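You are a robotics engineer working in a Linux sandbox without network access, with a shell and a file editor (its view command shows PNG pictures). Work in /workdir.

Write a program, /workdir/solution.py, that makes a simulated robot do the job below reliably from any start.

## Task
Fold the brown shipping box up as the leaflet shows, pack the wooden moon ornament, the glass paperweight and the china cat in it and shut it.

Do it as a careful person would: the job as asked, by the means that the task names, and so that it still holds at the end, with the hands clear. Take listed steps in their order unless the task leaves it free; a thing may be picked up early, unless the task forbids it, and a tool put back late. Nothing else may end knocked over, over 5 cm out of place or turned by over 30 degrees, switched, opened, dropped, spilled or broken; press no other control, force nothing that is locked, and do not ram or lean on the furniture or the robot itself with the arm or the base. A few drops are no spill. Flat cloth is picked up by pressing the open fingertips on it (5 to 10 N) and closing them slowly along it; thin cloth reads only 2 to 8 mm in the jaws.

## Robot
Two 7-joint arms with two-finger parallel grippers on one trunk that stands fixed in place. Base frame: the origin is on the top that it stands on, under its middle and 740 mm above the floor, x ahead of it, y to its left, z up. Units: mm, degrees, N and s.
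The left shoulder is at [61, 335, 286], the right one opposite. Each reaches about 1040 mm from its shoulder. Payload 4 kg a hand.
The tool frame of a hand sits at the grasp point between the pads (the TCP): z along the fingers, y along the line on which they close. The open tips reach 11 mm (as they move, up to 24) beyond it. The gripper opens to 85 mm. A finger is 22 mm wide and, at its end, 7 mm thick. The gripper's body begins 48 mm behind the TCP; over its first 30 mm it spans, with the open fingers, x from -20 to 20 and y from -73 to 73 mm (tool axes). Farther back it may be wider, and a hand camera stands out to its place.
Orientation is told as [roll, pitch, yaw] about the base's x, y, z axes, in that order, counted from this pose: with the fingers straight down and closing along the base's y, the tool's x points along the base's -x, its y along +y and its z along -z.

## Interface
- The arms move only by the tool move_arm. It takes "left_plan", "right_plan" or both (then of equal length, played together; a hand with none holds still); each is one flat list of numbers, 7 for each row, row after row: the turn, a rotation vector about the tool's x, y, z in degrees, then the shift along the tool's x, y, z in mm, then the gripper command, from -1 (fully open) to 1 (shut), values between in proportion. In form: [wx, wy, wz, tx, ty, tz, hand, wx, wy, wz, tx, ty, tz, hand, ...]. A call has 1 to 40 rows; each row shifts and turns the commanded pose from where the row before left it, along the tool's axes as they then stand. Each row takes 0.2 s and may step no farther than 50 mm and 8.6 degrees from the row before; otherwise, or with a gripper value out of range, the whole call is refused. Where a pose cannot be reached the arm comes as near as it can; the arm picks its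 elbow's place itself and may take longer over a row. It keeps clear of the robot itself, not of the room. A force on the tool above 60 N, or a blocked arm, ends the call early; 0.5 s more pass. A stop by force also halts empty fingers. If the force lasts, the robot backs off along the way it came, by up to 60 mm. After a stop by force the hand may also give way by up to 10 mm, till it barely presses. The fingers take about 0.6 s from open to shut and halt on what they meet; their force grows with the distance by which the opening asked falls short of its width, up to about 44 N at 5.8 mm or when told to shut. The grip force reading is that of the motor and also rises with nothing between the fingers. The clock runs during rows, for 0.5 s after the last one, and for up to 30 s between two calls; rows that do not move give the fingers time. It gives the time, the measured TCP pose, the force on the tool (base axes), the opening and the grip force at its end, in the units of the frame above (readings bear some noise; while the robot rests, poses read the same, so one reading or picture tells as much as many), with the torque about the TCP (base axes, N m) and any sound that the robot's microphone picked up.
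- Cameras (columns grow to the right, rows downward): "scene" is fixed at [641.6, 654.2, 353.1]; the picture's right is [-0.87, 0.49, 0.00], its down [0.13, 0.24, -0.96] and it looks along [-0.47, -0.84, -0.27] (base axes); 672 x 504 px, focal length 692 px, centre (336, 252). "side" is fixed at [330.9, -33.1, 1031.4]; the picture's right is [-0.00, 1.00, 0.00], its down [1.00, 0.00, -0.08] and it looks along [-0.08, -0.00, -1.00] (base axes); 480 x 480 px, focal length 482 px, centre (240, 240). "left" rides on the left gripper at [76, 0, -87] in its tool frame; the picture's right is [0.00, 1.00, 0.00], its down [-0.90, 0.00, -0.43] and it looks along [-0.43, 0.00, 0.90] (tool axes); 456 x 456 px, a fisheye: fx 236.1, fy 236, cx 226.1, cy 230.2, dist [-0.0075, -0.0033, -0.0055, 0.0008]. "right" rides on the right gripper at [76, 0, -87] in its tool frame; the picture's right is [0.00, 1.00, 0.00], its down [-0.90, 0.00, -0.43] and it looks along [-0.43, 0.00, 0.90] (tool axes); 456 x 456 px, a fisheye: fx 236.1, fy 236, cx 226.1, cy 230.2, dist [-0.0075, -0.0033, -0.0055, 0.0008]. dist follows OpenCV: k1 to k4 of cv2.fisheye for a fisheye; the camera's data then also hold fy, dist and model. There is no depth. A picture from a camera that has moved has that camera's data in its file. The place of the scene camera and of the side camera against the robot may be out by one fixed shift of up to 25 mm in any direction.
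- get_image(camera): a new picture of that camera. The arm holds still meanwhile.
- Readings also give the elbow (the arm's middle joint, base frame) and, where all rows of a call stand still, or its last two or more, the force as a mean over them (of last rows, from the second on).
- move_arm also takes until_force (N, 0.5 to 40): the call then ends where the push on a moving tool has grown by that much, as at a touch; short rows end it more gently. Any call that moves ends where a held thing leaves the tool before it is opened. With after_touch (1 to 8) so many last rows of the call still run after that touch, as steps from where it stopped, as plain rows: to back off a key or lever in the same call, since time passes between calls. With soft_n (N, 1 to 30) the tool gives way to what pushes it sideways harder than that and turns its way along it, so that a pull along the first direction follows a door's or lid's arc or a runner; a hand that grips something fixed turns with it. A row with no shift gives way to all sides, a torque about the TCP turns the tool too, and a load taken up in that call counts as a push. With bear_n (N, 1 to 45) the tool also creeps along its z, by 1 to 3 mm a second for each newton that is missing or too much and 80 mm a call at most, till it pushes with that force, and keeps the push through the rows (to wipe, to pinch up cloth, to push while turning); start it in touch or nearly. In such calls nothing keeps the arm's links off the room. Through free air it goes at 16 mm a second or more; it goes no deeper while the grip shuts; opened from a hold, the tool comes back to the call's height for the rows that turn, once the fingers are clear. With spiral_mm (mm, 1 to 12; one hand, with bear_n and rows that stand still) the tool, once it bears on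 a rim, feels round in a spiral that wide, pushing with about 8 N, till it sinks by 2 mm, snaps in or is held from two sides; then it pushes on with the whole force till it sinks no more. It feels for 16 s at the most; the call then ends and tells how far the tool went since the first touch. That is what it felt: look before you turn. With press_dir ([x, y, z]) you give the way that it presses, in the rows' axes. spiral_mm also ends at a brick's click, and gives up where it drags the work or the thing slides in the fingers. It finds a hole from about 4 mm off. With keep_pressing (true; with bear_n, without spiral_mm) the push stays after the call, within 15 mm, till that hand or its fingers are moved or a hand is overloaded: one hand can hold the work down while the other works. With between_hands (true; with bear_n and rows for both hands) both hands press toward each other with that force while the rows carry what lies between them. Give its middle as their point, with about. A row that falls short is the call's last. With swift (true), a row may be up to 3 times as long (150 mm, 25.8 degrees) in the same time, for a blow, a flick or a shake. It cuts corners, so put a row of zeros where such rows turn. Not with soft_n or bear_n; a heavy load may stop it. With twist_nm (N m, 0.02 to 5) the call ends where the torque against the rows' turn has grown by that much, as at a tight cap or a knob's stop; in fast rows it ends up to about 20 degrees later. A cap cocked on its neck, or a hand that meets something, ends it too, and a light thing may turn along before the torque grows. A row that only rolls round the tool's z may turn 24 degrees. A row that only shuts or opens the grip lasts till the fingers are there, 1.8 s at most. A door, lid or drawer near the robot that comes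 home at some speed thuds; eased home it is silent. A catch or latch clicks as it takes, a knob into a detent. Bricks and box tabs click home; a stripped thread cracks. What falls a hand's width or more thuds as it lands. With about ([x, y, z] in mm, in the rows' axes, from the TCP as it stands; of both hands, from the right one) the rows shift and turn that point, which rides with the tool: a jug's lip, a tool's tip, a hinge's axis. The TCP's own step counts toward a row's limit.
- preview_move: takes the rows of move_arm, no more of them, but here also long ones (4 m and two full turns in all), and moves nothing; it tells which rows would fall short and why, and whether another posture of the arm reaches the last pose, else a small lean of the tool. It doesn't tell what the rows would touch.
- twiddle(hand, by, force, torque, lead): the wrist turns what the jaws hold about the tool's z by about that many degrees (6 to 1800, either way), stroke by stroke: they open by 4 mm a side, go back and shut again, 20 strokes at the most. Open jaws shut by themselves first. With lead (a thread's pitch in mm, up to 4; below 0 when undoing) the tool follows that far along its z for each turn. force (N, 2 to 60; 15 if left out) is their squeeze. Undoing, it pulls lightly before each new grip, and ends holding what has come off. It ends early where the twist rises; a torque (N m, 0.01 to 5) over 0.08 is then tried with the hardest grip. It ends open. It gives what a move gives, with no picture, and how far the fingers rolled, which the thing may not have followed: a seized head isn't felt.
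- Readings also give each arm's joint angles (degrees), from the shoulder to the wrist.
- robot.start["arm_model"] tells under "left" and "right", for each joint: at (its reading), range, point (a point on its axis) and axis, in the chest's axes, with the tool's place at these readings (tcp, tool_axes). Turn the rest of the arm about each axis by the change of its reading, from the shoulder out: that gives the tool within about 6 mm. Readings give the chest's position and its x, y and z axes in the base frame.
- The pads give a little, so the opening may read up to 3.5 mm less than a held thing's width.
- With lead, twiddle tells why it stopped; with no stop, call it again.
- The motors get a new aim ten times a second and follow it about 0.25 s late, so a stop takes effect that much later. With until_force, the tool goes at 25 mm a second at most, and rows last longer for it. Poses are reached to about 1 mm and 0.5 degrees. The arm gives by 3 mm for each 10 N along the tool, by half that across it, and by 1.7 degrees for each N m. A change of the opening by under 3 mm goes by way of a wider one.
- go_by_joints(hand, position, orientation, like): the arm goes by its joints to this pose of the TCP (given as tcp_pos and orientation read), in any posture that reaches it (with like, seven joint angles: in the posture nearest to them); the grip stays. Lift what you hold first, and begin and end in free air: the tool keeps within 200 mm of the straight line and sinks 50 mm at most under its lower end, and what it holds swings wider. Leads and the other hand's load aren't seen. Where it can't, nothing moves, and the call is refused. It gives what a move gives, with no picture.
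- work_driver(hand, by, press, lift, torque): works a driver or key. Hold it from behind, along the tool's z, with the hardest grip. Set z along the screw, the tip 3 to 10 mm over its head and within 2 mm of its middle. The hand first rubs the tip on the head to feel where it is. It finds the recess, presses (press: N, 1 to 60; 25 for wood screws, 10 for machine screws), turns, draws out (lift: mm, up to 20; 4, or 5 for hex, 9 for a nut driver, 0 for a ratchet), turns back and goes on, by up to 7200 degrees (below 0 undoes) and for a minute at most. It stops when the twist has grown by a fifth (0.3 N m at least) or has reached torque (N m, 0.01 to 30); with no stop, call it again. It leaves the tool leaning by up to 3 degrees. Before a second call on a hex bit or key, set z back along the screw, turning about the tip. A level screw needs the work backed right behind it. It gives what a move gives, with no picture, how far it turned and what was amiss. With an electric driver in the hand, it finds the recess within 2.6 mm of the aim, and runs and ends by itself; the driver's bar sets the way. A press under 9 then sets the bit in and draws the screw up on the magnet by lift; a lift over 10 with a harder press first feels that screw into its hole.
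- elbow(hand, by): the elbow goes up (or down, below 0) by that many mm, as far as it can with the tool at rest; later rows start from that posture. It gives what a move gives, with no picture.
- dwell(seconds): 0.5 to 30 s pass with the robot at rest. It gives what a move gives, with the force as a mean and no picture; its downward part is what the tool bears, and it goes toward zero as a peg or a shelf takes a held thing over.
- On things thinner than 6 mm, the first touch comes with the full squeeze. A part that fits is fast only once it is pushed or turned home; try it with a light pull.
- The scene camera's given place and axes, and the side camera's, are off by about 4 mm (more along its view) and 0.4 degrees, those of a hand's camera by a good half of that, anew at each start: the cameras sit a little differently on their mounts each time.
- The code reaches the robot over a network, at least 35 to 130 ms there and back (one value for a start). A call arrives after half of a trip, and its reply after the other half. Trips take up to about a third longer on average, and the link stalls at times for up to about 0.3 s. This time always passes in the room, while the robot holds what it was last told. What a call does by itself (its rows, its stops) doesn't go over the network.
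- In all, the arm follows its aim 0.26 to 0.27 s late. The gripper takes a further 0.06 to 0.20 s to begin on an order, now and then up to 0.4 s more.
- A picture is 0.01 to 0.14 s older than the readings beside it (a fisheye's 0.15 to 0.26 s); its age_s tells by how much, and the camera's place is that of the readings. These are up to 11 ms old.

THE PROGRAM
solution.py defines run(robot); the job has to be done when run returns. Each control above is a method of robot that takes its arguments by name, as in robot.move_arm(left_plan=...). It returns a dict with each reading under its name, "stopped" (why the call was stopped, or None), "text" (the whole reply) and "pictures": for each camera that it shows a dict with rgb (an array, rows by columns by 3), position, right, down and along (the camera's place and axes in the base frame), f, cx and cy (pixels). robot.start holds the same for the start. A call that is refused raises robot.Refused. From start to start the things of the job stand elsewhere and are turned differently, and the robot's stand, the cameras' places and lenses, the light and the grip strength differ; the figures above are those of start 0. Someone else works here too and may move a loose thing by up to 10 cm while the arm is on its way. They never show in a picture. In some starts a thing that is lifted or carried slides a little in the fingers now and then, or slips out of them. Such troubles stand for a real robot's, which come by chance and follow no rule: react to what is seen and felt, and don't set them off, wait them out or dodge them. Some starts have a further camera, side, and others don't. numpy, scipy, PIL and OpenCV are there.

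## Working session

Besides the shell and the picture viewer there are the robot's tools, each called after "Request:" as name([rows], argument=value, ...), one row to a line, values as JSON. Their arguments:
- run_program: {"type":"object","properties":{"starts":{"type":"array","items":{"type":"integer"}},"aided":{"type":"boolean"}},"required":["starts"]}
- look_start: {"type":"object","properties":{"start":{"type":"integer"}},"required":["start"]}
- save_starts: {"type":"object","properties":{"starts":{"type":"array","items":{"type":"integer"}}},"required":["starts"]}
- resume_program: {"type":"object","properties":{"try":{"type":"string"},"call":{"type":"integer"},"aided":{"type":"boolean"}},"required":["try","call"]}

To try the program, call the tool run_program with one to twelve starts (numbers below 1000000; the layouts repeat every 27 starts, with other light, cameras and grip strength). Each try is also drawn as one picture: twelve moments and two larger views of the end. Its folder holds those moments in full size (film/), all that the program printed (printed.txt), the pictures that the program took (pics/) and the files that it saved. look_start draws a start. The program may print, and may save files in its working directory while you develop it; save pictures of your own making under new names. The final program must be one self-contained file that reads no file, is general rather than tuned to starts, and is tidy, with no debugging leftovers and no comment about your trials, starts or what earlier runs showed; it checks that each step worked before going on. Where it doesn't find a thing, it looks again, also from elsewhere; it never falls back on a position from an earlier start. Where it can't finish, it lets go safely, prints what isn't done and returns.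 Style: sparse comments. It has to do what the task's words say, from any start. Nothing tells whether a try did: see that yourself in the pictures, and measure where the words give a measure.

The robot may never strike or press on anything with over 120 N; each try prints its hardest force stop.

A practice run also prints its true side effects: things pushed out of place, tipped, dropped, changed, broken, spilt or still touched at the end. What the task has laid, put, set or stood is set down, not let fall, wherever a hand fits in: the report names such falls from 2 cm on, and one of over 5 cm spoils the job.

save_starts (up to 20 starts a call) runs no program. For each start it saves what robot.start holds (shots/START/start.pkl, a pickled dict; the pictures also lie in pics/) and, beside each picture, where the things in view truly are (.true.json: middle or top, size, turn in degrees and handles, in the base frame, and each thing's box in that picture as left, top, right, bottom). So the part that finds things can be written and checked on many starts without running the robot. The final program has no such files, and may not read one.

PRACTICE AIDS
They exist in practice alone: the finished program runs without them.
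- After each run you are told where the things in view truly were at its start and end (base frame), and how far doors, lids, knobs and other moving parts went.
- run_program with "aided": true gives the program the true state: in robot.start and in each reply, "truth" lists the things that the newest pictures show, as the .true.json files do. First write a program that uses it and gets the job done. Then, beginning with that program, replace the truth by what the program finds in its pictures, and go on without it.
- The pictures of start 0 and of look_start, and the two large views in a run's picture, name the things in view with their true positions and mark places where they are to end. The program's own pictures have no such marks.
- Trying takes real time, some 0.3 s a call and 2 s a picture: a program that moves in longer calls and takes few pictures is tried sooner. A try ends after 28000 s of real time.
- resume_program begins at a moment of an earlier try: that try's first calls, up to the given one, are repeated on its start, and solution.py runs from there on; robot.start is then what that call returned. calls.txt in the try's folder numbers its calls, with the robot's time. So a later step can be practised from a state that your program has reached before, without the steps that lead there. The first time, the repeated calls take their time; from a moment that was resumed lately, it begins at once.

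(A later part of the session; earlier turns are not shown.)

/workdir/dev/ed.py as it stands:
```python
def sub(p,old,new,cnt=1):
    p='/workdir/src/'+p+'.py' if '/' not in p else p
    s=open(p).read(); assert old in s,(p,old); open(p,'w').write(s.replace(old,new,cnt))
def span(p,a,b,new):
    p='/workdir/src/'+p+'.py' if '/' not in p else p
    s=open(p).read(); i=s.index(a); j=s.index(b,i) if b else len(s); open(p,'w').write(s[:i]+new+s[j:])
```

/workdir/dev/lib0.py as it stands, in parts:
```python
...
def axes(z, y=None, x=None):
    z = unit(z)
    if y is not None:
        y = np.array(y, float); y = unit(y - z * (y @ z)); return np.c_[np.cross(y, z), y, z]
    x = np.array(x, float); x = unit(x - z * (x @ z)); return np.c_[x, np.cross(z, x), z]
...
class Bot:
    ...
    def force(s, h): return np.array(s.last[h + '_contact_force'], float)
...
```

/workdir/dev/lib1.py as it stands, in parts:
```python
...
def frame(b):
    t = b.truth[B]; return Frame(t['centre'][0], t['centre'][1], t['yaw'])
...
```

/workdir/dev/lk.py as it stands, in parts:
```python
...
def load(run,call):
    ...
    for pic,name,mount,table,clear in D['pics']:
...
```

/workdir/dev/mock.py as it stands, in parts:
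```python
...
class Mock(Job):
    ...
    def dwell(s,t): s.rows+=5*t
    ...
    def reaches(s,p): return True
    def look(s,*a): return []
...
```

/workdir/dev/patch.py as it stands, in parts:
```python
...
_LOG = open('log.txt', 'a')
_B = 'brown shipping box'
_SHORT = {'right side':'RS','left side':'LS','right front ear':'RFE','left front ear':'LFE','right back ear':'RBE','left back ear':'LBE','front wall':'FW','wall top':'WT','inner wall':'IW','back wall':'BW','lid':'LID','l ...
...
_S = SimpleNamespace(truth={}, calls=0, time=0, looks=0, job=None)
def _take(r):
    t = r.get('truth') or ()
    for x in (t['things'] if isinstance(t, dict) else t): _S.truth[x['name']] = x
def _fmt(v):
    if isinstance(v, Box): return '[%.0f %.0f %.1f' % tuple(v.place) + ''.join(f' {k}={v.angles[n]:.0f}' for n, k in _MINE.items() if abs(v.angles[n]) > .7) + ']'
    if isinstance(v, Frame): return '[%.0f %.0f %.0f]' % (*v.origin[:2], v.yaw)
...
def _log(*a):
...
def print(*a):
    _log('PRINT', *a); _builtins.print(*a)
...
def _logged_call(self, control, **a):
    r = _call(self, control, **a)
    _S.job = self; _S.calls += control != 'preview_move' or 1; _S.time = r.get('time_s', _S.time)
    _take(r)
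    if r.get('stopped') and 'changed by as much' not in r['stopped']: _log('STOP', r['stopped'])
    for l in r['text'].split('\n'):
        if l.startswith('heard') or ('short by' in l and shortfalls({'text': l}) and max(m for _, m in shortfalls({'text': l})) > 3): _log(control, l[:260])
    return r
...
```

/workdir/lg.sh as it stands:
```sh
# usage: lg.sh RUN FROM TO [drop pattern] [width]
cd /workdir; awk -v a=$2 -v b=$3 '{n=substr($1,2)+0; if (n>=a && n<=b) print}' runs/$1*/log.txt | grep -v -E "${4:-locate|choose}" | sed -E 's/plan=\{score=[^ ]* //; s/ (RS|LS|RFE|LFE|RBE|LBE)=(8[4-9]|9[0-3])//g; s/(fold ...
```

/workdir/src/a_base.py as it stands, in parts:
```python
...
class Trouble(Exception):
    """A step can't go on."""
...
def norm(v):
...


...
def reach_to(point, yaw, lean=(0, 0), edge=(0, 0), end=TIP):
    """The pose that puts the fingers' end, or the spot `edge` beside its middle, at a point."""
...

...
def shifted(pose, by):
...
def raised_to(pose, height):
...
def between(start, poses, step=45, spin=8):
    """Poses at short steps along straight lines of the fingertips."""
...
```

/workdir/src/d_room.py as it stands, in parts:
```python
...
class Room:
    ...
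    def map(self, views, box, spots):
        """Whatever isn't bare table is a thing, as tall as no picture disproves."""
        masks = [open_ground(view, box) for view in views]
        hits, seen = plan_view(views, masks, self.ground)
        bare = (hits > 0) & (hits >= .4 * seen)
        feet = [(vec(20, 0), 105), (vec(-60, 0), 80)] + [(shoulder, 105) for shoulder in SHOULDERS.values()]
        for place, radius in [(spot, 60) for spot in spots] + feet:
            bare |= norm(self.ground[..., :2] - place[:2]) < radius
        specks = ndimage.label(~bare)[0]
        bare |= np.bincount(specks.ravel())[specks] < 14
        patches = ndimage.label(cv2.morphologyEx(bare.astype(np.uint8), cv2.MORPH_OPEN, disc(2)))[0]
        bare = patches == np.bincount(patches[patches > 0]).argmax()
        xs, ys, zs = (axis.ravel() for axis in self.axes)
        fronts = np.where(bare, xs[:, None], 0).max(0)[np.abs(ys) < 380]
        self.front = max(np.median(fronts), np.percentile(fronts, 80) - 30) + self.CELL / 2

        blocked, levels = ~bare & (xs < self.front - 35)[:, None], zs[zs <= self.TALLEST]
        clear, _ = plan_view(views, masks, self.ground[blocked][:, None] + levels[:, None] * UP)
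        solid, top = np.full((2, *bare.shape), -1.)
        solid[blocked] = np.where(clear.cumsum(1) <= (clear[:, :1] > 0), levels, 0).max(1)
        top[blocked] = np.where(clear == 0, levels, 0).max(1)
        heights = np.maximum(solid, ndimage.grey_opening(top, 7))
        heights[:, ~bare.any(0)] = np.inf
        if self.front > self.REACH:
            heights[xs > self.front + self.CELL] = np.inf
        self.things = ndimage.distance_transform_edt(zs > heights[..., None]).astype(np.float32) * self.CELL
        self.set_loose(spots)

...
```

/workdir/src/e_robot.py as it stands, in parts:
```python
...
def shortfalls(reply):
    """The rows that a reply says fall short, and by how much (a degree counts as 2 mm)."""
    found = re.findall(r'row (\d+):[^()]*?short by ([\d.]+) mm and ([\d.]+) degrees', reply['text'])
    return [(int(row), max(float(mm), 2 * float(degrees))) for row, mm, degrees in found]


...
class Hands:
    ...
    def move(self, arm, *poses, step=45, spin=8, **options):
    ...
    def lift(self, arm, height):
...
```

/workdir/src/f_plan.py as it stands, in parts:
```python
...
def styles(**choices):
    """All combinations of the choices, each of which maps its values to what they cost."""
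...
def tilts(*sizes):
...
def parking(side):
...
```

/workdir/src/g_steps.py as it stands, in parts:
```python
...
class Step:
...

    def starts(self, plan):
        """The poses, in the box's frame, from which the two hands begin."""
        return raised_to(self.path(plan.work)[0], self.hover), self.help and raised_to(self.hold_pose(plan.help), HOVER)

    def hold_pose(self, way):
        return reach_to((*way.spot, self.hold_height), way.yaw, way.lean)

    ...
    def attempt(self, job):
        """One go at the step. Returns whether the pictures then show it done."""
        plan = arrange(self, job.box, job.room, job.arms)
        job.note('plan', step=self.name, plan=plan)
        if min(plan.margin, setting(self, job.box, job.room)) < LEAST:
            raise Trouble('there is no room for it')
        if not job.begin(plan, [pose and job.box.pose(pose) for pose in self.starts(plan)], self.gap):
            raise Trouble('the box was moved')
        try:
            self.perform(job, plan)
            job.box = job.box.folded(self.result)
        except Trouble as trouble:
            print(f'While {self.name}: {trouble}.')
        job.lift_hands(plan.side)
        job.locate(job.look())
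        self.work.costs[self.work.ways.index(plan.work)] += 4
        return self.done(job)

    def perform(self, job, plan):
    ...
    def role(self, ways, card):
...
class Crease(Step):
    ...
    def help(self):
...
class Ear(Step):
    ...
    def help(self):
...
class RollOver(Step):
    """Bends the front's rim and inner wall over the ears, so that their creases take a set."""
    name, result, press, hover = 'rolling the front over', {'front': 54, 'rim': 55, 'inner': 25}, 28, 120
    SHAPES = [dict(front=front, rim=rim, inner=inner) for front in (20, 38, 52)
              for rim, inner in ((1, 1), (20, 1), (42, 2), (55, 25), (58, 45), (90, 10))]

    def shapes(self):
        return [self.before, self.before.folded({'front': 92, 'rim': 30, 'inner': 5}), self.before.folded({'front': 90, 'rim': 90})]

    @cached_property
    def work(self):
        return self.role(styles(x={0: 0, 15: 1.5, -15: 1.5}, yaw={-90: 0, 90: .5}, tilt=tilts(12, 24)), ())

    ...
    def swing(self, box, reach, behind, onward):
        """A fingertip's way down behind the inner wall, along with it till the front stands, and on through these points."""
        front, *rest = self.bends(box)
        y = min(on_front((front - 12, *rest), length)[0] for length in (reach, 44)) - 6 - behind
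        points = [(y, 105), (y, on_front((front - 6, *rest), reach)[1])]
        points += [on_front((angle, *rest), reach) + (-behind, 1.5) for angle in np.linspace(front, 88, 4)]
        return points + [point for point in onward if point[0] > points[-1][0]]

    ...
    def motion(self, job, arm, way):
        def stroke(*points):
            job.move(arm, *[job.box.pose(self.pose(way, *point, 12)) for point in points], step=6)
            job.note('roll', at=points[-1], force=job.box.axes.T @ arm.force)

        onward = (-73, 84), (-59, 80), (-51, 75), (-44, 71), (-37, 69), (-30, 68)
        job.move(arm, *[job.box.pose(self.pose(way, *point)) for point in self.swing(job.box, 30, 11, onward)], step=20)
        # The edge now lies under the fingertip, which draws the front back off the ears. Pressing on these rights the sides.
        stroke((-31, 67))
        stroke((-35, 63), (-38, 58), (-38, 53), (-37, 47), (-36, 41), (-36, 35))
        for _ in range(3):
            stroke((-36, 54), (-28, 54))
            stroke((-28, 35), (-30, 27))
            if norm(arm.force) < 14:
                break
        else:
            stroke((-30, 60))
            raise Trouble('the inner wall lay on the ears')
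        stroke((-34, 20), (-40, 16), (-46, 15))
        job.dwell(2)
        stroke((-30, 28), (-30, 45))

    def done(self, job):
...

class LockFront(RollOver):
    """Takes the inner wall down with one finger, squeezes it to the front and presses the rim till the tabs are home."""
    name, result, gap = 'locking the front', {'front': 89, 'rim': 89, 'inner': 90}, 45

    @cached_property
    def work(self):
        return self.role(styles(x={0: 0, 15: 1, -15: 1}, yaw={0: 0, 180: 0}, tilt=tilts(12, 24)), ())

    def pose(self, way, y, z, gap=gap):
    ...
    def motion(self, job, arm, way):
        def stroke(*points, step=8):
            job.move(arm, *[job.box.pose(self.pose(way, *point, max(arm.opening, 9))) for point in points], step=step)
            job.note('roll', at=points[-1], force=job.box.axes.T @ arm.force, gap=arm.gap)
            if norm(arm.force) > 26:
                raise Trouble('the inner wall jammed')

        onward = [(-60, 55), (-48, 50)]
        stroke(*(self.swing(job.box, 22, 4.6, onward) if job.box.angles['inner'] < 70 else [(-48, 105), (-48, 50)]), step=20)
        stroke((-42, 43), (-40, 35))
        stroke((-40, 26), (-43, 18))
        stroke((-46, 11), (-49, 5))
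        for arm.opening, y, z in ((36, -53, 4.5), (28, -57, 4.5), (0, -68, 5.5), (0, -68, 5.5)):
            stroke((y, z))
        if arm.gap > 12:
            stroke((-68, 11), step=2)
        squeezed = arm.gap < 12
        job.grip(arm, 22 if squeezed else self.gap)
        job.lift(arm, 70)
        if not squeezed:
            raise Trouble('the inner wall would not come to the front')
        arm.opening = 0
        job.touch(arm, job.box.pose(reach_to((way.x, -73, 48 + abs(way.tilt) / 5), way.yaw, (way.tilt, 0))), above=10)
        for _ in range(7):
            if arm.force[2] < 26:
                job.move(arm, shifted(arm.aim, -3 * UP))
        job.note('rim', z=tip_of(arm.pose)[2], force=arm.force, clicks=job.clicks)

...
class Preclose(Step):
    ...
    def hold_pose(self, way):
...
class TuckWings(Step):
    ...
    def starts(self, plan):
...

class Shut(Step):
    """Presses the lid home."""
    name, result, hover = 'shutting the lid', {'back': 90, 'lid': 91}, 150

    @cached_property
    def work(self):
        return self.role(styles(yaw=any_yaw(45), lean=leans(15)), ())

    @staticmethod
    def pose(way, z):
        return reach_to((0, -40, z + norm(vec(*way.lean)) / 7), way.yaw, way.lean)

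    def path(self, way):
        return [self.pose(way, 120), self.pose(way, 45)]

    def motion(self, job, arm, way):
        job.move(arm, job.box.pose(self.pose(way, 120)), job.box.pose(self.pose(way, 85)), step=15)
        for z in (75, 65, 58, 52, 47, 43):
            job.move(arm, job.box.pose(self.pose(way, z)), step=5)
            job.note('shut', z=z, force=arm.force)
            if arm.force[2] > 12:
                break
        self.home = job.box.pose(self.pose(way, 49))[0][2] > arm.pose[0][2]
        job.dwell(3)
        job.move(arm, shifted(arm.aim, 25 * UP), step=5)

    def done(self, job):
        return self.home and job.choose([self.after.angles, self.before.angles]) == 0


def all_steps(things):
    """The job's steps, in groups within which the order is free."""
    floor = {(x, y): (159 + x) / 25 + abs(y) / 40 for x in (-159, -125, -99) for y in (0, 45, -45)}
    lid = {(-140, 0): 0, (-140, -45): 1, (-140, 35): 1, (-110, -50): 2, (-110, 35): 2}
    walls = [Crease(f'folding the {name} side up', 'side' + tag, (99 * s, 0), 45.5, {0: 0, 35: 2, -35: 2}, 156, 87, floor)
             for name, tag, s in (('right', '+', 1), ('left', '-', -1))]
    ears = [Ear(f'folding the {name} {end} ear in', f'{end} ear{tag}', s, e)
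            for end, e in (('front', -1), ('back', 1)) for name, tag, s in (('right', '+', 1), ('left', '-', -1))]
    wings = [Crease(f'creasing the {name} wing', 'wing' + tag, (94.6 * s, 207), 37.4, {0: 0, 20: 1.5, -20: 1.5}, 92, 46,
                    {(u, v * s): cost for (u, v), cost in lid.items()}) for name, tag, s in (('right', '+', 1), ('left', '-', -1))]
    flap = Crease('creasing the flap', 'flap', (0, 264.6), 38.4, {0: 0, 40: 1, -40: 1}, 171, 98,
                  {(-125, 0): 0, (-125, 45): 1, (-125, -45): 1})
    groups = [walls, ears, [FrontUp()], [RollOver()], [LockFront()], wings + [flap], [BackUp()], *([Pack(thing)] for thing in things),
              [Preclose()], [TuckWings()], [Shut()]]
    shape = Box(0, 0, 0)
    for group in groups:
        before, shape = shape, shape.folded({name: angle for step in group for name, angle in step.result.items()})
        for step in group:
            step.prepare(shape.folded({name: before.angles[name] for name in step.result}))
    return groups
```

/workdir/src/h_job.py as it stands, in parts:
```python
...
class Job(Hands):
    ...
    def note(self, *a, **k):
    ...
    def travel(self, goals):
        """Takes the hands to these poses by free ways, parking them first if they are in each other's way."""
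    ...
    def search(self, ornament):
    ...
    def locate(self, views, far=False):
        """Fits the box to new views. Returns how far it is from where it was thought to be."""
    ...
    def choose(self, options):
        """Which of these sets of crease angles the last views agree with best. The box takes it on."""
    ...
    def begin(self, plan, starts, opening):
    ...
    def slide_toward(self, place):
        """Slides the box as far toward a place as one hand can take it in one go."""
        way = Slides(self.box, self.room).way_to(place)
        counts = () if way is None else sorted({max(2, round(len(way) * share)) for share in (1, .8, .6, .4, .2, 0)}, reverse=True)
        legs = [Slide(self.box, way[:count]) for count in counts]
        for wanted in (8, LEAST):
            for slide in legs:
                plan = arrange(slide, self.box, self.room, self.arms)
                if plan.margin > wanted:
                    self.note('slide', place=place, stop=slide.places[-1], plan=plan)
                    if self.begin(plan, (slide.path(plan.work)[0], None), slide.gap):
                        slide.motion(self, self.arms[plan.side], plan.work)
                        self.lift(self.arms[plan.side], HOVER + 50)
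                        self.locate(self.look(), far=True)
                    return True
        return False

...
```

```bash
cd /workdir; for r in 065_start29 065_start46 065_start48; do echo $r; grep -E "tuck|shut|heard" runs/$r/log.txt | tail -32 | sed -E 's/ (RS|LS|RFE|LFE|RBE|LBE|FW|WT|IW)=(8[4-9]|9[0-5])//g; s/plan=\{score=[^ ]* //' | cut -c1-180; done
```

```text
065_start29
#317 592s move_arm heard: click, click
#583 1066s place place=(182,174,242) promise=15.1 now=-23.3 step=tucking the wings in 
#595 1111s plan step=tucking the wings in margin=18.1 side=-1 work={across=1 yaw=180 tilt=0} help={across=-1 yaw=0 tilt=16}} 
#600 1119s tuck at=(47,26,137,2,-19,3) forces=((-0,-0,-1),(-0,0,-0)) TRUE [183 171 -118.0 BW=46 LID=26 FL=96 RW=45 LW=43]
#601 1122s tuck at=(47,26,92,15,-19,3) forces=((5,-1,1),(-5,0,-0)) TRUE [183 170 -118.0 BW=45 LID=26 FL=96 RW=89 LW=86]
#602 1123s tuck at=(47,26,92,17,-19,14) forces=((5,0,0),(-5,-1,0)) TRUE [182 169 -118.0 BW=47 LID=25 FL=96 RW=92 LW=86]
#603 1124s tuck at=(47,26,92,17,-19,14) forces=((5,0,0),(-5,-0,-0)) TRUE [182 169 -118.0 BW=47 LID=25 FL=96 RW=92 LW=86]
#604 1125s tuck at=(47,26,91,17,-19,14) forces=((7,0,2),(-6,-1,0)) TRUE [182 169 -118.0 BW=46 LID=25 FL=96 RW=94 LW=87]
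#605 1129s tuck at=(90,48,91,17,-0,14) forces=((5,0,0),(-5,-1,1)) TRUE [181 171 -118.0 BW=46 LID=50 FL=96 RW=94 LW=86]
#606 1130s tuck at=(90,54,91,17,0,14) forces=((5,-0,0),(-5,-1,2)) TRUE [181 171 -118.0 BW=46 LID=56 FL=96 RW=96 LW=87]
#607 1132s tuck at=(90,60,91,17,0,14) forces=((5,-1,1),(-4,-0,1)) TRUE [182 171 -119.0 BW=46 LID=60 FL=96 RW=96 LW=87]
#608 1133s tuck at=(90,66,91,17,0,14) forces=((5,-0,1),(-5,-0,1)) TRUE [182 171 -119.0 BW=46 LID=66 FL=96 RW=96 LW=87]
#609 1135s tuck at=(90,74,91,17,0,14) forces=((4,-1,1),(-5,0,0)) TRUE [183 171 -119.0 BW=46 LID=74 FL=96 RW=96 LW=87]
#610 1136s tuck at=(90,74,115,17,0,14) forces=((0,0,0),(-1,0,1)) TRUE [183 172 -118.0 BW=46 LID=74 FL=96 RW=87 LW=87]
#614 1139s DONE tucking the wings in [182 176 241.7 BW=85 LID=79 FL=98 RW=88 LW=88] TRUE [183 172 -118.0 BW=46 LID=74 FL=96 RW=87 LW=87]
#614 1139s plan step=shutting the lid margin=20.0 side=-1 work={yaw=180 lean=(0,0)} help={spot=1}} 
#621 1150s shut z=75 force=(-1,-3,8) TRUE [183 172 -118.0 BW=46 LID=75 FL=95 RW=88 LW=87]
#622 1151s shut z=65 force=(-1,-4,11) TRUE [183 172 -118.0 BW=46 LID=83 FL=97 RW=88 LW=87]
#623 1152s shut z=58 force=(-0,1,2) TRUE [183 172 -118.0 BW=46 LID=85 FL=97 RW=88 LW=87]
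#624 1154s shut z=52 force=(-1,0,2) TRUE [183 172 -118.0 BW=46 LID=88 FL=97 RW=88 LW=87]
#625 1155s shut z=47 force=(-1,0,2) TRUE [183 172 -118.0 BW=46 LID=90 FL=97 RW=88 LW=88]
#626 1156s shut z=43 force=(-0,-0,3) TRUE [183 172 -118.0 BW=46 LID=92 FL=97 RW=88 LW=88]
#631 1163s DONE shutting the lid [184 172 241.7 BW=90 LID=88 FL=98 RW=88 LW=84] TRUE [183 172 -118.0 BW=46 LID=92 FL=97 RW=88 LW=88]
#631 1163s PRINT The box is folded, packed and shut.
065_start46
#496 918s tuck at=(90,60,92,17,0,14) forces=((6,-0,2),(-4,1,3)) TRUE [391 193 83.0 LBE=99 BW=47 LID=44 FL=95 RW=101 LW=75]
#497 919s tuck at=(90,66,92,17,0,14) forces=((3,0,1),(-2,1,1)) TRUE [392 193 83.0 LBE=99 BW=47 LID=44 FL=95 RW=100 LW=78]
#498 920s tuck at=(90,74,92,17,0,14) forces=((2,-1,1),(-2,0,0)) TRUE [391 192 83.0 LBE=99 BW=47 LID=45 FL=95 RW=94 LW=76]
#499 922s tuck at=(90,74,115,17,0,14) forces=((0,-0,0),(0,0,1)) TRUE [391 192 82.0 LBE=99 BW=47 LID=45 FL=95 RW=61 LW=48]
#503 925s FAILED tucking the wings in [392 189 82.5 BW=43 LID=24 FL=98 RW=51 LW=49] TRUE [391 192 82.0 LBE=99 BW=47 LID=38 FL=95 RW=61 LW=48]
#503 925s place place=(352,189,63) promise=15.0 now=-3.4 step=tucking the wings in 
#515 962s plan step=tucking the wings in margin=13.5 side=1 work={across=1 yaw=180 tilt=0} help={across=-1 yaw=0 tilt=0}} 
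#520 972s tuck at=(43,25,134,4,-15,3) forces=((-0,-0,-1),(0,0,-0)) TRUE [353 192 62.0 LBE=99 BW=45 LID=24 FL=95 RW=61 LW=48]
#521 975s tuck at=(43,25,92,15,-15,3) forces=((7,0,0),(-6,0,2)) TRUE [351 188 61.0 LBE=99 BW=45 LID=24 FL=95 RW=92 LW=91]
#522 976s tuck at=(43,25,92,17,-15,14) forces=((5,-0,0),(-5,0,1)) TRUE [351 188 61.0 LBE=99 BW=46 LID=24 FL=95 RW=91 LW=90]
#523 978s tuck at=(43,25,92,17,-15,14) forces=((6,1,-1),(-5,-1,1)) TRUE [351 188 61.0 LBE=99 BW=46 LID=24 FL=95 RW=91 LW=90]
#524 979s tuck at=(43,25,92,17,-15,14) forces=((6,0,0),(-6,-0,1)) TRUE [351 188 61.0 LBE=99 BW=45 LID=24 FL=95 RW=91 LW=90]
#525 983s tuck at=(90,48,92,17,-0,14) forces=((4,-1,2),(-5,0,0)) TRUE [357 188 61.0 LBE=99 BW=45 LID=46 FL=95 RW=90 LW=92]
#526 984s tuck at=(90,54,92,17,0,14) forces=((4,-1,1),(-4,-1,1)) TRUE [357 188 61.0 LBE=99 BW=45 LID=51 FL=95 RW=91 LW=90]
#527 986s tuck at=(90,60,92,17,0,14) forces=((3,0,2),(-4,1,0)) TRUE [358 189 61.0 LBE=99 BW=45 LID=57 FL=95 RW=90 LW=90]
#528 987s tuck at=(90,66,92,17,0,14) forces=((4,-0,1),(-4,-0,1)) TRUE [358 189 61.0 LBE=99 BW=45 LID=62 FL=95 RW=92 LW=90]
#529 988s tuck at=(90,74,92,17,0,14) forces=((4,0,1),(-3,-0,1)) TRUE [358 189 61.0 LBE=99 BW=45 LID=71 FL=95 RW=93 LW=90]
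#530 991s PRINT While tucking the wings in: stopped in row 5 (left hand): the arm was blocked (upper arm on something outside); the commanded pose is now the measured one.
#534 994s DONE tucking the wings in [362 185 61.6 BW=84 LID=75 FL=97 RW=88 LW=88] TRUE [357 188 61.0 LBE=99 BW=45 LID=71 FL=95 RW=87 LW=90]
#534 994s plan step=shutting the lid margin=20.0 side=1 work={yaw=180 lean=(0,0)} help={spot=0}} 
#540 1004s shut z=75 force=(-1,1,10) TRUE [357 188 61.0 LBE=99 BW=90 LID=75 FL=95 RW=87 LW=88]
#541 1006s shut z=65 force=(-7,3,30) TRUE [357 188 61.0 LBE=99 BW=91 LID=75 FL=95 RW=88 LW=88]
#546 1013s FAILED shutting the lid [359 187 61.5 BW=88 LID=91 FL=97 RW=88 LW=88] TRUE [357 188 61.0 LBE=99 BW=90 LID=75 FL=96 RW=88 LW=88]
#546 1013s plan step=shutting the lid margin=20.0 side=1 work={yaw=225 lean=(0,0)} help={spot=0}} 
#552 1021s shut z=75 force=(-2,2,11) TRUE [357 188 61.0 LBE=99 BW=90 LID=75 FL=96 RW=88 LW=88]
#553 1023s shut z=65 force=(-0,-0,1) TRUE [357 188 61.0 LBE=99 BW=90 LID=82 FL=97 RW=88 LW=88]
#554 1024s shut z=58 force=(0,-1,2) TRUE [357 188 61.0 LBE=99 BW=90 LID=85 FL=97 RW=88 LW=88]
#555 1026s shut z=52 force=(1,-0,2) TRUE [357 188 61.0 LBE=99 BW=90 LID=87 FL=97 RW=88 LW=88]
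#556 1027s shut z=47 force=(0,-1,2) TRUE [357 188 61.0 LBE=99 BW=90 LID=90 FL=97 RW=88 LW=88]
#557 1028s shut z=43 force=(-1,-0,2) TRUE [357 188 61.0 LBE=99 BW=90 LID=92 FL=97 RW=88 LW=88]
#562 1035s DONE shutting the lid [358 188 61.5 BW=90 LID=93 FL=98 RW=88 LW=85] TRUE [357 188 61.0 LBE=99 BW=90 LID=92 FL=97 RW=88 LW=88]
#562 1035s PRINT The box is folded, packed and shut.
065_start48
#265 491s move_arm heard: click, click
#470 854s plan step=tucking the wings in margin=19.6 side=-1 work={across=1 yaw=0 tilt=0} help={across=-1 yaw=0 tilt=0}} 
#475 863s tuck at=(46,26,138,-0,-18,3) forces=((0,0,0),(1,0,-1)) TRUE [276 -92 15.0 BW=48 LID=26 FL=95 RW=46 LW=45]
#476 866s tuck at=(46,26,92,15,-18,3) forces=((6,0,-0),(-6,-1,1)) TRUE [275 -92 14.0 BW=47 LID=26 FL=95 RW=90 LW=88]
#477 867s tuck at=(46,26,92,17,-18,14) forces=((5,-0,-0),(-6,0,1)) TRUE [275 -92 14.0 BW=48 LID=25 FL=95 RW=90 LW=86]
#478 868s tuck at=(46,26,92,17,-18,14) forces=((7,0,0),(-6,0,-0)) TRUE [275 -92 14.0 BW=48 LID=25 FL=95 RW=91 LW=88]
#479 869s tuck at=(46,26,91,17,-18,14) forces=((7,0,-0),(-7,1,2)) TRUE [275 -92 14.0 BW=48 LID=26 FL=95 RW=91 LW=91]
#480 873s tuck at=(90,48,91,17,-0,14) forces=((6,-1,-0),(-6,0,2)) TRUE [276 -96 16.0 BW=48 LID=47 FL=95 RW=96 LW=91]
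#481 874s tuck at=(90,54,91,17,0,14) forces=((7,0,0),(-6,-1,1)) TRUE [275 -96 16.0 BW=48 LID=52 FL=95 RW=97 LW=90]
#482 876s tuck at=(90,60,91,17,0,14) forces=((6,1,0),(-5,-0,1)) TRUE [275 -96 16.0 BW=48 LID=58 FL=95 RW=97 LW=90]
#483 877s tuck at=(90,66,91,17,0,14) forces=((5,1,0),(-6,0,0)) TRUE [275 -96 16.0 BW=48 LID=64 FL=95 RW=96 LW=90]
#484 879s tuck at=(90,74,91,17,0,14) forces=((5,1,-0),(-5,-1,2)) TRUE [275 -96 15.0 BW=48 LID=72 FL=95 RW=95 LW=90]
#485 880s tuck at=(90,74,115,17,0,14) forces=((-0,-0,0),(-0,-0,0)) TRUE [275 -96 15.0 BW=48 LID=72 FL=95 RW=88 LW=87]
#489 883s DONE tucking the wings in [275 -100 375.2 BW=84 LID=75 FL=98 RW=88 LW=88] TRUE [275 -96 15.0 BW=48 LID=72 FL=95 RW=88 LW=87]
#489 883s plan step=shutting the lid margin=20.0 side=1 work={yaw=0 lean=(0,0)} help={spot=1}} 
#497 895s shut z=75 force=(-0,0,9) TRUE [275 -96 15.0 BW=90 LID=75 FL=95 RW=88 LW=87]
#498 896s shut z=65 force=(-2,6,26) TRUE [275 -96 15.0 BW=90 LID=75 FL=95 RW=88 LW=87]
#503 903s FAILED shutting the lid [278 -98 375.5 BW=86 LID=89 FL=98 RW=85 LW=88] TRUE [275 -96 15.0 BW=90 LID=75 FL=96 RW=88 LW=87]
#503 903s plan step=shutting the lid margin=20.0 side=1 work={yaw=315 lean=(0,0)} help={spot=1}} 
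#509 911s shut z=75 force=(-0,2,10) TRUE [275 -96 15.0 BW=90 LID=75 FL=96 RW=88 LW=87]
#510 912s shut z=65 force=(-2,3,14) TRUE [275 -96 15.0 BW=90 LID=82 FL=97 RW=88 LW=87]
#515 919s FAILED shutting the lid [278 -95 375.9 BW=88 LID=90 FL=97 RW=85 LW=87] TRUE [275 -96 15.0 BW=90 LID=82 FL=97 RW=88 LW=87]
#515 919s plan step=shutting the lid margin=20.0 side=1 work={yaw=270 lean=(0,0)} help={spot=1}} 
#521 927s shut z=75 force=(-0,-0,0) TRUE [275 -96 15.0 BW=90 LID=82 FL=97 RW=88 LW=87]
#522 928s shut z=65 force=(-0,0,1) TRUE [275 -96 15.0 BW=90 LID=82 FL=97 RW=88 LW=87]
#523 930s shut z=58 force=(0,-1,2) TRUE [275 -96 15.0 BW=90 LID=85 FL=97 RW=88 LW=87]
#524 931s shut z=52 force=(1,-0,2) TRUE [275 -96 15.0 BW=90 LID=88 FL=97 RW=88 LW=88]
#525 932s shut z=47 force=(0,-1,2) TRUE [275 -96 15.0 BW=90 LID=90 FL=97 RW=88 LW=88]
#526 933s shut z=43 force=(-0,-0,3) TRUE [275 -96 15.0 BW=90 LID=92 FL=97 RW=88 LW=88]
#531 940s DONE shutting the lid [278 -96 375.4 BW=90 LID=91 FL=98 RW=86 LW=88] TRUE [275 -96 15.0 BW=90 LID=92 FL=97 RW=88 LW=88]
#531 940s PRINT The box is folded, packed and shut.
```

```bash
cd /workdir; grep -n -E "carry|grasp|sight|set |While pack|STOP|short" runs/065_start29/log.txt | cut -c1-210 | tail -40; ls runs/065_start29 | grep -v -E "look|state"; sed -n '1,3p' runs/065_start29/calls.txt | cut -c1-400
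```

```text
56:#164 307s preview_move left hand would fall short: row 1, 2 (row 1: the arm would meet the other arm; short by 1.0 mm and 4.0 degrees; another posture of the arm reaches the last pose)
67:#193 383s STOP stopped in row 20 (right hand): the arm was blocked; the commanded pose is now the measured one
134:#368 685s preview_move left hand would fall short: row 11 (row 11: the arm would meet the other arm; short by 4.0 mm and 0.0 degrees; another posture of the arm reaches the last pose)
135:#369 688s move_arm left hand out of reach, approached as far as the arm can: row 11 (row 11: the arm would meet the other arm; short by 4.0 mm and 0.0 degrees)
165:#473 892s carry plan={score=15.2 margin=20.0 side=1 work={yaw=180 lean=12} help={spot=1}} yaw=0 
166:#477 901s sight name=wooden moon ornament share=0.85 place=[142 540 164] TRUE [144.0, 540.0, 14.0] 73.0 0
167:#479 902s sight name=wooden moon ornament share=0.84 place=[142 540 162] TRUE [144.0, 540.0, 14.0] 73.0 0
168:#481 905s grasp gap=0.00 force=(-0,-0,0) 
169:#481 905s PRINT While packing the wooden moon ornament: the fingers missed it.
171:#485 909s sight name=wooden moon ornament share=0.83 place=[141 539 162] TRUE [144.0, 540.0, 14.0] 73.0 0
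173:#485 909s carry plan={score=15.4 margin=20.0 side=1 work={yaw=180 lean=12} help={spot=1}} yaw=270 
174:#489 914s sight name=wooden moon ornament share=0.82 place=[143 541 162] TRUE [144.0, 540.0, 14.0] 73.0 0
175:#491 916s sight name=wooden moon ornament share=0.83 place=[144 541 162] TRUE [144.0, 540.0, 14.0] 73.0 0
176:#493 919s grasp gap=0.00 force=(0,0,0) 
177:#493 919s PRINT While packing the wooden moon ornament: the fingers missed it.
179:#497 923s sight name=wooden moon ornament share=0.83 place=[143 540 168] TRUE [144.0, 540.0, 14.0] 73.0 0
181:#497 923s carry plan={score=15.4 margin=20.0 side=1 work={yaw=180 lean=12} help={spot=1}} yaw=270 
182:#501 928s sight name=wooden moon ornament share=0.83 place=[144 538 162] TRUE [144.0, 540.0, 14.0] 73.0 0
183:#503 930s sight name=wooden moon ornament share=0.84 place=[144 540 162] TRUE [144.0, 540.0, 14.0] 73.0 0
184:#505 933s grasp gap=0.00 force=(0,-0,0) 
185:#505 933s PRINT While packing the wooden moon ornament: the fingers missed it.
187:#509 937s sight name=wooden moon ornament share=0.83 place=[144 540 158] TRUE [144.0, 540.0, 14.0] 73.0 0
189:#509 937s carry plan={score=15.4 margin=20.0 side=1 work={yaw=180 lean=12} help={spot=1}} yaw=270 
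190:#513 942s sight name=wooden moon ornament share=0.83 place=[144 538 162] TRUE [144.0, 540.0, 14.0] 73.0 0
191:#515 946s sight name=wooden moon ornament share=0.90 place=[144 538 164] TRUE [144.0, 540.0, 14.0] 73.0 0
192:#517 950s grasp gap=48.0 force=(0,-0,3) 
194:#525 965s set z=-1.1 gap=48.0 
196:#529 969s sight name=wooden moon ornament share=0.96 place=[255 33 362] TRUE [256.0, 32.0, 17.0] 2.0 0
198:#529 969s carry plan={score=17.5 margin=20.0 side=1 work={yaw=180 lean=12} help={spot=1}} yaw=60 
199:#532 976s sight name=glass paperweight share=0.91 place=[3 534 8] TRUE [3.0, 535.0, 16.0] -38.0 0
200:#534 978s sight name=glass paperweight share=0.92 place=[1 534 4] TRUE [3.0, 535.0, 16.0] -38.0 0
201:#536 982s grasp gap=47.6 force=(-0,0,0) 
203:#544 999s set z=-0.60 gap=47.6 
205:#548 1003s sight name=glass paperweight share=0.80 place=[143 33 362] TRUE [148.0, 29.0, 19.0] -96.0 0
207:#548 1003s carry plan={score=19.2 margin=19.6 side=1 work={yaw=180 lean=0} help={spot=1}} yaw=0 
208:#552 1013s sight name=china cat share=0.79 place=[76 654 118] TRUE [76.0, 652.0, 14.0] -77.0 0
209:#554 1015s sight name=china cat share=0.66 place=[78 652 120] TRUE [76.0, 652.0, 14.0] -77.0 0
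210:#556 1020s grasp gap=39.2 force=(-0,0,0) 
212:#563 1034s set z=1.4 gap=39.2 
214:#567 1037s sight name=china cat share=0.55 place=[203 -7 532] TRUE [203.0, -15.0, 17.0] 170.0 0
calls.txt
film
film.png
log.txt
pics
printed.txt
room.pkl
solution.py
1 2.4 s move_arm
2 2.5 s preview_move
3 8.3 s move_arm
```

```bash
cd /workdir; sed -n '474,486p;510,518p' runs/065_start29/calls.txt; python3 - <<'E'
import pickle,numpy as np,glob
np.set_printoptions(precision=2,suppress=True)
for k in (477,479,484,485,489,491,513,515):
    try: d=pickle.load(open(f'/workdir/runs/065_start29/look{k}.pkl','rb'))
    except Exception as e: print(k,'-'); continue
    p,A=d['poses']['left']; print(k,p,A[:,2],A[:,0], d['poses']['right'][0])
E
```

```text
474 894.7 s preview_move
475 899.9 s move_arm
476 900.9 s elbow
477 900.9 s get_image
478 901.9 s move_arm
479 901.9 s get_image
480 903.1 s move_arm
481 905.1 s move_arm
482 907.0 s move_arm
483 908.8 s move_arm
484 908.9 s get_image
485 909.0 s get_image
486 910.6 s preview_move
510 939.0 s preview_move
511 940.3 s move_arm
512 941.9 s elbow
513 942.0 s get_image
514 945.6 s move_arm
515 945.7 s get_image
516 948.6 s move_arm
517 950.4 s move_arm
518 951.8 s move_arm
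477 [211.9 468.5 115.3] [-0.07 -0.21 -0.97] [ 0.13  0.97 -0.22] [ 340.2 -290.6  352.8]
479 [211.9 468.6 115.2] [-0.07 -0.21 -0.97] [ 0.13  0.97 -0.22] [ 340.2 -290.6  352.8]
484 -
485 [216.3 470.  217.1] [-0.07 -0.2  -0.98] [ 0.13  0.97 -0.21] [ 340.1 -290.6  352.8]
489 [215.3 468.4 194.4] [-0.08 -0.2  -0.98] [ 0.16  0.96 -0.21] [ 340.1 -290.6  352.9]
491 [194.8 489.6 157.6] [-0.08 -0.2  -0.98] [ 0.21  0.96 -0.21] [ 340.2 -290.7  352.9]
513 [183.9 501.9 265.1] [-0.07 -0.17 -0.98] [ 0.25  0.95 -0.18] [ 340.2 -290.6  352.8]
515 [143.1 540.8  63.8] [-0.07 -0.2  -0.98] [ 0.3   0.93 -0.21] [ 340.2 -290.6  352.9]
```

```bash
cd /workdir; cat runs/*/printed.txt runs/*/log.txt 2>/dev/null | grep -E "short|out of reach" | sed -E 's/^#[0-9]+ [0-9]+s //; s/[0-9]+(\.[0-9]+)?/N/g; s/(N, )+N/N/g' | cut -c1-250 | sort | uniq -c | sort -rn | head -30
```

```text
     13 preview_move left hand would fall short: row N (row N: the arm would meet the other arm; short by N mm and N degrees; another posture of the arm reaches the last pose)
      6 ('ped', -N) left hand would fall short: row N (row N: joint N at its end (N is at the shoulder); short by N mm and N degrees; no clear posture reaches the last pose from here)
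      4 ('post', N, -N) left hand would fall short: row N (row N: the arm would meet the robot's body; short by N mm and N degrees; another posture of the arm reaches the last pose)
      3 RESYNC N left N N [N N -N N  N.  N N] ['left hand out of reach, approached as far as the arm can: row N (row N: the arm would meet the other arm; short by N mm and N degrees)']
      3 ('post', N) left hand would fall short: row N (row N: the arm would meet the robot's body; short by N mm and N degrees; another posture of the arm reaches the last pose)
      3 ('ped', N) left hand would fall short: row N (row N: joint N at its end (N is at the shoulder); short by N mm and N degrees; no clear posture reaches the last pose from here)
      2 move_arm left hand out of reach, approached as far as the arm can: row N (row N: the arm would meet the other arm; short by N mm and N degrees)
      2 RESYNC N right N N [  N   N  -N.   N   N   N -N] ['right hand out of reach, approached as far as the arm can: row N (row N: joint N at its end (N is at the shoulder); short by N mm and N degrees)']
      2 ('ped', -N) left hand would fall short: row N (row N: the arm would meet the robot's body; short by N mm and N degrees; no clear posture reaches the last pose from here)
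      2 ('pair', N, -N) left hand would fall short: row N (row N: the arm would meet the other arm; short by N mm and N degrees; another posture of the arm reaches the last pose)
      2 ('file', N) left hand would fall short: row N (row N: the arm would meet the other arm; short by N mm and N degrees; another posture of the arm reaches the last pose)
      2 ('file', -N) left hand would fall short: row N (row N: the arm would meet the other arm; short by N mm and N degrees; another posture of the arm reaches the last pose)
      1 right hand would fall short: row N (row N: the arm would meet the robot's body; short by N mm and N degrees; no clear posture reaches the last pose from here)
      1 preview_move right hand would fall short: row N (row N: the arm would meet the other arm; short by N mm and N degrees; no clear posture reaches the last pose from here; it does with the tool turned by [-N] degrees about the base axes)
      1 preview_move right hand would fall short: row N (row N: the arm would meet the other arm; short by N mm and N degrees; another posture of the arm reaches the last pose)
      1 preview_move left hand would fall short: row N (row N: the arm would meet the other arm; short by N mm and N degrees; no clear posture reaches the last pose from here; it does with the tool turned by [-N, -N] degrees about the base axes)
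      1 While folding the left back ear in: a pose was out of reach.
      1 RESYNC N right N N [ N  N -N N  N  N  N] ["right hand out of reach, approached as far as the arm can: row N (row N: the arm would meet the robot's body; short by N mm and N degrees)"]
      1 RESYNC N right N N [ N  N -N  N.   N N -N] ['right hand out of reach, approached as far as the arm can: row N (row N: the arm would meet the other arm; short by N mm and N degrees)']
      1 RESYNC N right N N [ N  N   N N.  -N   N.  -N] ['right hand out of reach, approached as far as the arm can: row N (row N: joint N at its end (N is at the shoulder); short by N mm and N degrees)']
      1 RESYNC N left N N [N N -N N  N N N] ['left hand out of reach, approached as far as the arm can: row N (row N: the arm would meet the other arm; short by N mm and N degrees)']
      1 RESYNC N left N N [ N  N  N.  N -N.   N -N] ['left hand out of reach, approached as far as the arm can: row N (row N: the arm would meet the other arm; short by N mm and N degrees)']
      1 RESYNC N left N N [ N  N  N  N -N  N -N] ['left hand out of reach, approached as far as the arm can: row N (row N: the arm would meet the other arm; short by N mm and N degrees)']
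      1 RESYNC N left N N [  N   N.   -N  N   N   N -N] ['left hand out of reach, approached as far as the arm can: row N (row N: joint N at its end (N is at the shoulder); short by N mm and N degrees)']
      1 RESYNC N left N N [  N   N  -N  N.    N   N -N] ['left hand out of reach, approached as far as the arm can: row N (row N: joint N at its end (N is at the shoulder); short by N mm and N degrees)']
      1 PRINT While folding the left back ear in: a pose was out of reach.
      1 ('post', N, -N) {'stopped': None, 'text': "left hand would fall short: row N (row N: the arm would meet the robot's body; short by N mm and N degrees; another posture of the arm reaches the last pose)", 'left hand would fall short': "row N (row N: th
      1 ('post', N) left hand would fall short: row N (row N: the arm would meet the robot's body; short by N mm and N degrees; no clear posture reaches the last pose from here; it does with the tool turned by [N] degrees about the base axes)
      1 ('post', N) left hand would fall short: row N (row N: the arm would meet the robot's body; short by N mm and N degrees; no clear posture reaches the last pose from here; it does with the tool turned by [N, -N] degrees about the base axes)
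      1 ('post', N) left hand would fall short: row N (row N: the arm would meet the robot's body; short by N mm and N degrees; no clear posture reaches the last pose from here; it does with the tool turned by [-N] degrees about the base axes)
```

```bash
cd /workdir/dev; cat > /tmp/e1.py <<'E'
from ed import *
sub('e_robot', r"r'row (\d+):[^()]*?short by", r"r'row (\d+):.*?short by")
# roll-over
sub('g_steps', "((1, 1), (20, 1), (42, 2), (55, 25), (58, 45), (90, 10))]", "((1, 1), (20, 1), (42, 2), (45, 13), (55, 25), (58, 45), (90, 10))]")
sub('g_steps', "        return points + [point for point in onward if point[0] > points[-1][0]]",
 "        return points + [(y, min(z, points[-1][1] + 1)) for y, z in onward if y > points[-1][0]]")
span('g_steps', "        # The edge now lies under the fingertip", "class LockFront", '''        # The edge now lies under the fingertip, which draws the front back off the ears.
        stroke((-31, 67), (-34, 63), (-36, 58), (-36, 50))
        for point in (-35, 42), (-35, 35), (-36, 28), (-39, 22), (-44, 18):
            stroke(point)
            if norm(arm.force) > 20:
                break
        job.dwell(2)
        stroke((-30, point[1] + 10), (-30, 55))

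    def done(self, job):
        job.choose(self.SHAPES)
        return job.box.angles['rim'] > 32


''')
sub('g_steps', "            if arm.force[2] < 26:\n                job.move(arm, shifted(arm.aim, -3 * UP))", "            if arm.force[2] < 22:\n                job.move(arm, shifted(arm.aim, -3 * UP))")
span('g_steps', "class Shut(Step):", "def all_steps", '''class Shut(Step):
    """Presses the lid home with one finger, while the other holds the flap back till it is inside the front."""
    name, result, hover, gap = 'shutting the lid', {'back': 90, 'lid': 91}, 150, 45

    @cached_property
    def work(self):
        return self.role(styles(x={0: 0, 25: 1, -25: 1}, yaw={0: 0, 180: 0}, tilt=tilts(12, 24)), ())

    def pose(self, way, y, z):
        """By the front finger's pad."""
        return reach_to((way.x, y + self.gap / 2, z + abs(way.tilt) / 5), way.yaw, (way.tilt, 0), end=21.5 * UP)

    def path(self, way):
        return [self.pose(way, -76, 120), self.pose(way, -55, 45)]

    def motion(self, job, arm, way):
        def stroke(*points):
            for point in points:
                job.move(arm, job.box.pose(self.pose(way, *point)), step=8)
                job.note('shut', at=point, force=job.box.axes.T @ arm.force)
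                if norm(arm.force) > 14:
                    return False
            return True

        self.home = False
        job.move(arm, job.box.pose(self.pose(way, -76, 110)), step=20, rest=0)
        if not stroke((-76, 82), (-57, 80), (-57, 70), (-59, 61)):
            raise Trouble('the flap would not go in')
        stroke((-62, 85), (-48, 85), (-48, 60), (-48, 52), (-48, 47), (-48, 43))
        self.home = job.box.pose(self.pose(way, -48, 49))[0][2] > arm.pose[0][2]
        job.dwell(3)
        job.move(arm, shifted(arm.aim, 25 * UP), step=5)

    def done(self, job):
        return self.home and job.choose([self.after.angles, self.before.angles]) == 0


''')
# preview of the step's course
span('g_steps', "    def starts(self, plan):\n        \"\"\"The poses", "    def hold_pose", '''    def courses(self, plan):
        """The key poses of the two hands, in the box's frame."""
        path, held = self.path(plan.work), self.help and self.hold_pose(plan.help)
        return [raised_to(path[0], self.hover), *path], held and [raised_to(held, HOVER), held]

''')
span('g_steps', "        if not job.begin(plan, [pose and", "        try:\n            self.perform", '''        self.work.costs[self.work.ways.index(plan.work)] += 4
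        job.begin(plan, [course and [job.box.pose(pose) for pose in course] for course in self.courses(plan)], self.gap)
''')
sub('g_steps', "        job.locate(job.look())\n        self.work.costs[self.work.ways.index(plan.work)] += 4\n", "        job.locate(job.look())\n")
sub('g_steps', '''    def starts(self, plan):
        return [raised_to(self.path(way)[0], self.hover) for way in (plan.work, plan.help)]
''', '''    def courses(self, plan):
        return [[raised_to(self.path(way)[0], self.hover), *self.path(way)] for way in (plan.work, plan.help)]
''')
open('/tmp/done','w')
E
python3 /tmp/e1.py 2>&1 || PYTHONPATH=/workdir/dev python3 /tmp/e1.py; grep -n "def begin" -A8 ../src/h_job.py
```

```text
Traceback (most recent call last):
  File "/tmp/e1.py", line 1, in <module>
    from ed import *
ModuleNotFoundError: No module named 'ed'
226:    def begin(self, plan, starts, opening):
227-        worker, helper = self.arms[plan.side], self.arms[-plan.side]
228-        worker.opening, helper.opening = opening, 0
229-        self.travel({helper: starts[1] or parking(-plan.side)[plan.help.spot], worker: starts[0]})
230-        return self.locate(self.look()) < 15
231-
232-    def lift_hands(self, first):
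233-        for side in (first, -first):
234-            self.lift(self.arms[side], HOVER)
```

```bash
cd /workdir/dev; export PYTHONPATH=/workdir/dev; cat > /tmp/e2.py <<'E'
from ed import *
sub('g_steps', "        job.begin(plan, [course and [job.box.pose(pose) for pose in course] for course in self.courses(plan)], self.gap)\n",
"        if not job.begin(plan, *([job.box.pose(pose) for pose in course] for course in self.courses(plan)), self.gap):\n            raise Trouble('the arms would not reach')\n")
sub('g_steps', "held and [raised_to(held, HOVER), held]", "[raised_to(held, HOVER), held] if held else []")
span('h_job', "    def begin(self", "    def lift_hands", '''    def begin(self, plan, work, help, opening):
        """Brings the hands to where their courses start. Returns whether the arms can follow these."""
        worker, helper = self.arms[plan.side], self.arms[-plan.side]
        courses = {helper: help or [parking(-plan.side)[plan.help.spot]], worker: work}
        worker.opening, helper.opening = opening, 0
        self.travel({arm: course[0] for arm, course in courses.items()})
        if self.locate(self.look()) > 15:
            raise Trouble('the box was moved')
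        return self.reaches({arm: between(arm.aim, course) for arm, course in courses.items()})

''')
span('h_job', "                if plan.margin > wanted:\n", "        return False\n\n    def make_room", '''                if plan.margin > wanted and self.begin(plan, slide.path(plan.work), [], slide.gap):
                    self.note('slide', place=place, stop=slide.places[-1], plan=plan)
                    slide.motion(self, self.arms[plan.side], plan.work)
                    self.lift(self.arms[plan.side], HOVER + 50)
                    self.locate(self.look(), far=True)
                    return True
''')
sub('d_room', "        self.things = ndimage.distance_transform_edt(zs > heights[..., None]).astype(np.float32) * self.CELL\n",
"        self.things = ndimage.distance_transform_edt(zs > heights[..., None]).astype(np.float32) * self.CELL\n"
"        # The elbows pick their own place, so they need more room from the walls.\n"
"        self.things -= np.float32(np.interp(zs, (450, 600), (0, 30)))\n")
sub('/workdir/dev/patch.py', "    _take(r)\n    if r.get('stopped')", '''    _take(r)
    if 'left_tcp_pos' in r and control != 'get_image':
        _TRACE.write(repr([_S.calls, control] + [[r[f'{n}_{k}'] for k in ('tcp_pos', 'orientation', 'elbow', 'joint angles', 'contact_force', 'finger_gap')] for n in ('left', 'right')]) + '\\n'); _TRACE.flush()
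    if r.get('stopped')''')
sub('/workdir/dev/patch.py', "_B = 'brown", "_TRACE = open('trace.txt', 'a')\n_B = 'brown")
sub('/workdir/dev/patch.py', "if l.startswith('heard') or ('short by' in l and shortfalls({'text': l}) and max(m for _, m in shortfalls({'text': l})) > 3): _log(control, l[:260])",
 "if l.startswith('heard') or (re.search('short|reach', l) and not re.search('stopped|can be reached|reaches every', l) and max([m for _, m in shortfalls({'text': l})] or [99]) > 3): _log(control, l[:260])")
E
python3 /tmp/e2.py; python3 - <<'E'
import pickle
d=pickle.load(open('/workdir/shots/0/start.pkl','rb'))
print(d['arm_model']); print(d['text'][:1500])
E
grep -rh "preview" /workdir/runs/00*/printed.txt | head -3; grep -rh -i "can be reached\|all rows\|every row" /workdir/runs/*/printed.txt | cut -c1-200 | head -3
```

```text
{'left': {'at': [8.98, 17.63, -25.12, 81.31, 7.45, 82.69, 146.0], 'range': [[-175.0, 175.0], [-126.0, 126.0], [-175.0, 175.0], [2.0, 145.0], [-175.0, 175.0], [-117.0, 117.0], [-175.0, 175.0]], 'point': [[60.0, 330.0, -128.3], [60.8, 335.3, 0.0], [124.8, 331.7, 200.5], [184.3, 316.4, 401.9], [352.2, 195.5, 376.2], [439.2, 136.6, 362.7], [439.1, 136.4, 195.3]], 'axis': [[0.0, 0.0, -1.0], [0.156, 0.9878, 0.0], [0.2992, -0.0473, 0.953], [0.5409, 0.8312, -0.1286], [0.8222, -0.5548, -0.1271], [0.5593, 0.829, 0.0], [0.0001, -0.0001, -1.0]], 'slides': [False, False, False, False, False, False, False], 'tcp': [439.1, 136.4, 53.2], 'tool_axes': [[-1.0, 0.0002, -0.0001], [0.0002, 1.0, -0.0001], [0.0001, -0.0001, -1.0]]}, 'right': {'at': [-15.77, 15.99, -48.59, 89.44, 12.1, 79.98, 146.16], 'range': [[-175.0, 175.0], [-126.0, 126.0], [-175.0, 175.0], [2.0, 145.0], [-175.0, 175.0], [-117.0, 117.0], [-175.0, 175.0]], 'point': [[60.0, -330.0, -128.3], [58.5, -335.2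, 0.0], [112.6, -357.1, 202.3], [165.1, -367.5, 405.8], [332.4, -247.9, 371.1], [419.0, -189.7, 352.8], [419.0, -189.4, 185.4]], 'axis': [[0.0, 0.0, 1.0], [0.2717, 0.9624, 0.0], [-0.2652, 0.0749, -0.9613], [-0.5141, 0.8324, 0.2067], [-0.8183, -0.5483, 0.1728], [-0.5566, 0.8308, 0.0003], [-0.0009, -0.001, 1.0]], 'slides': [False, False, False, False, False, False, False], 'tcp': [419.2, -189.3, 43.3], 'tool_axes': [[-1.0, 0.0004, -0.0009], [0.0004, 1.0, 0.001], [0.0009, 0.001, -1.0]]}}
time_s: 0.0
left_tcp_pos: [439.2, 136.4, 339.0]
left_orientation: [0.0, 0.0, 0.0]
left_contact_force: [-1.4, 0.4, 0.1]
left_ft_torque: [-0.02, 0.02, -0.01]
left_finger_gap: 85.3
left_gripper_force: 0.0
left_joint angles: [9.0, 17.6, -25.1, 81.3, 7.4, 82.7, 146.0]
left_elbow: [184.2, 315.5, 691.1]
right_tcp_pos: [419.3, -189.2, 329.1]
right_orientation: [0.1, -0.1, 0.0]
right_contact_force: [-0.5, -0.4, 0.4]
right_ft_torque: [0.0, -0.01, -0.01]
right_finger_gap: 85.3
right_gripper_force: 0.0
right_joint angles: [-15.8, 16.0, -48.6, 89.4, 12.1, 80.0, 146.2]
right_elbow: [168.1, -366.5, 692.7]
chest position: [-0.1, 0.1, 285.8]
chest axes: [[1.0, -0.0002, 0.0], [0.0002, 1.0, 0.0], [0.0, 0.0, 1.0]]
```

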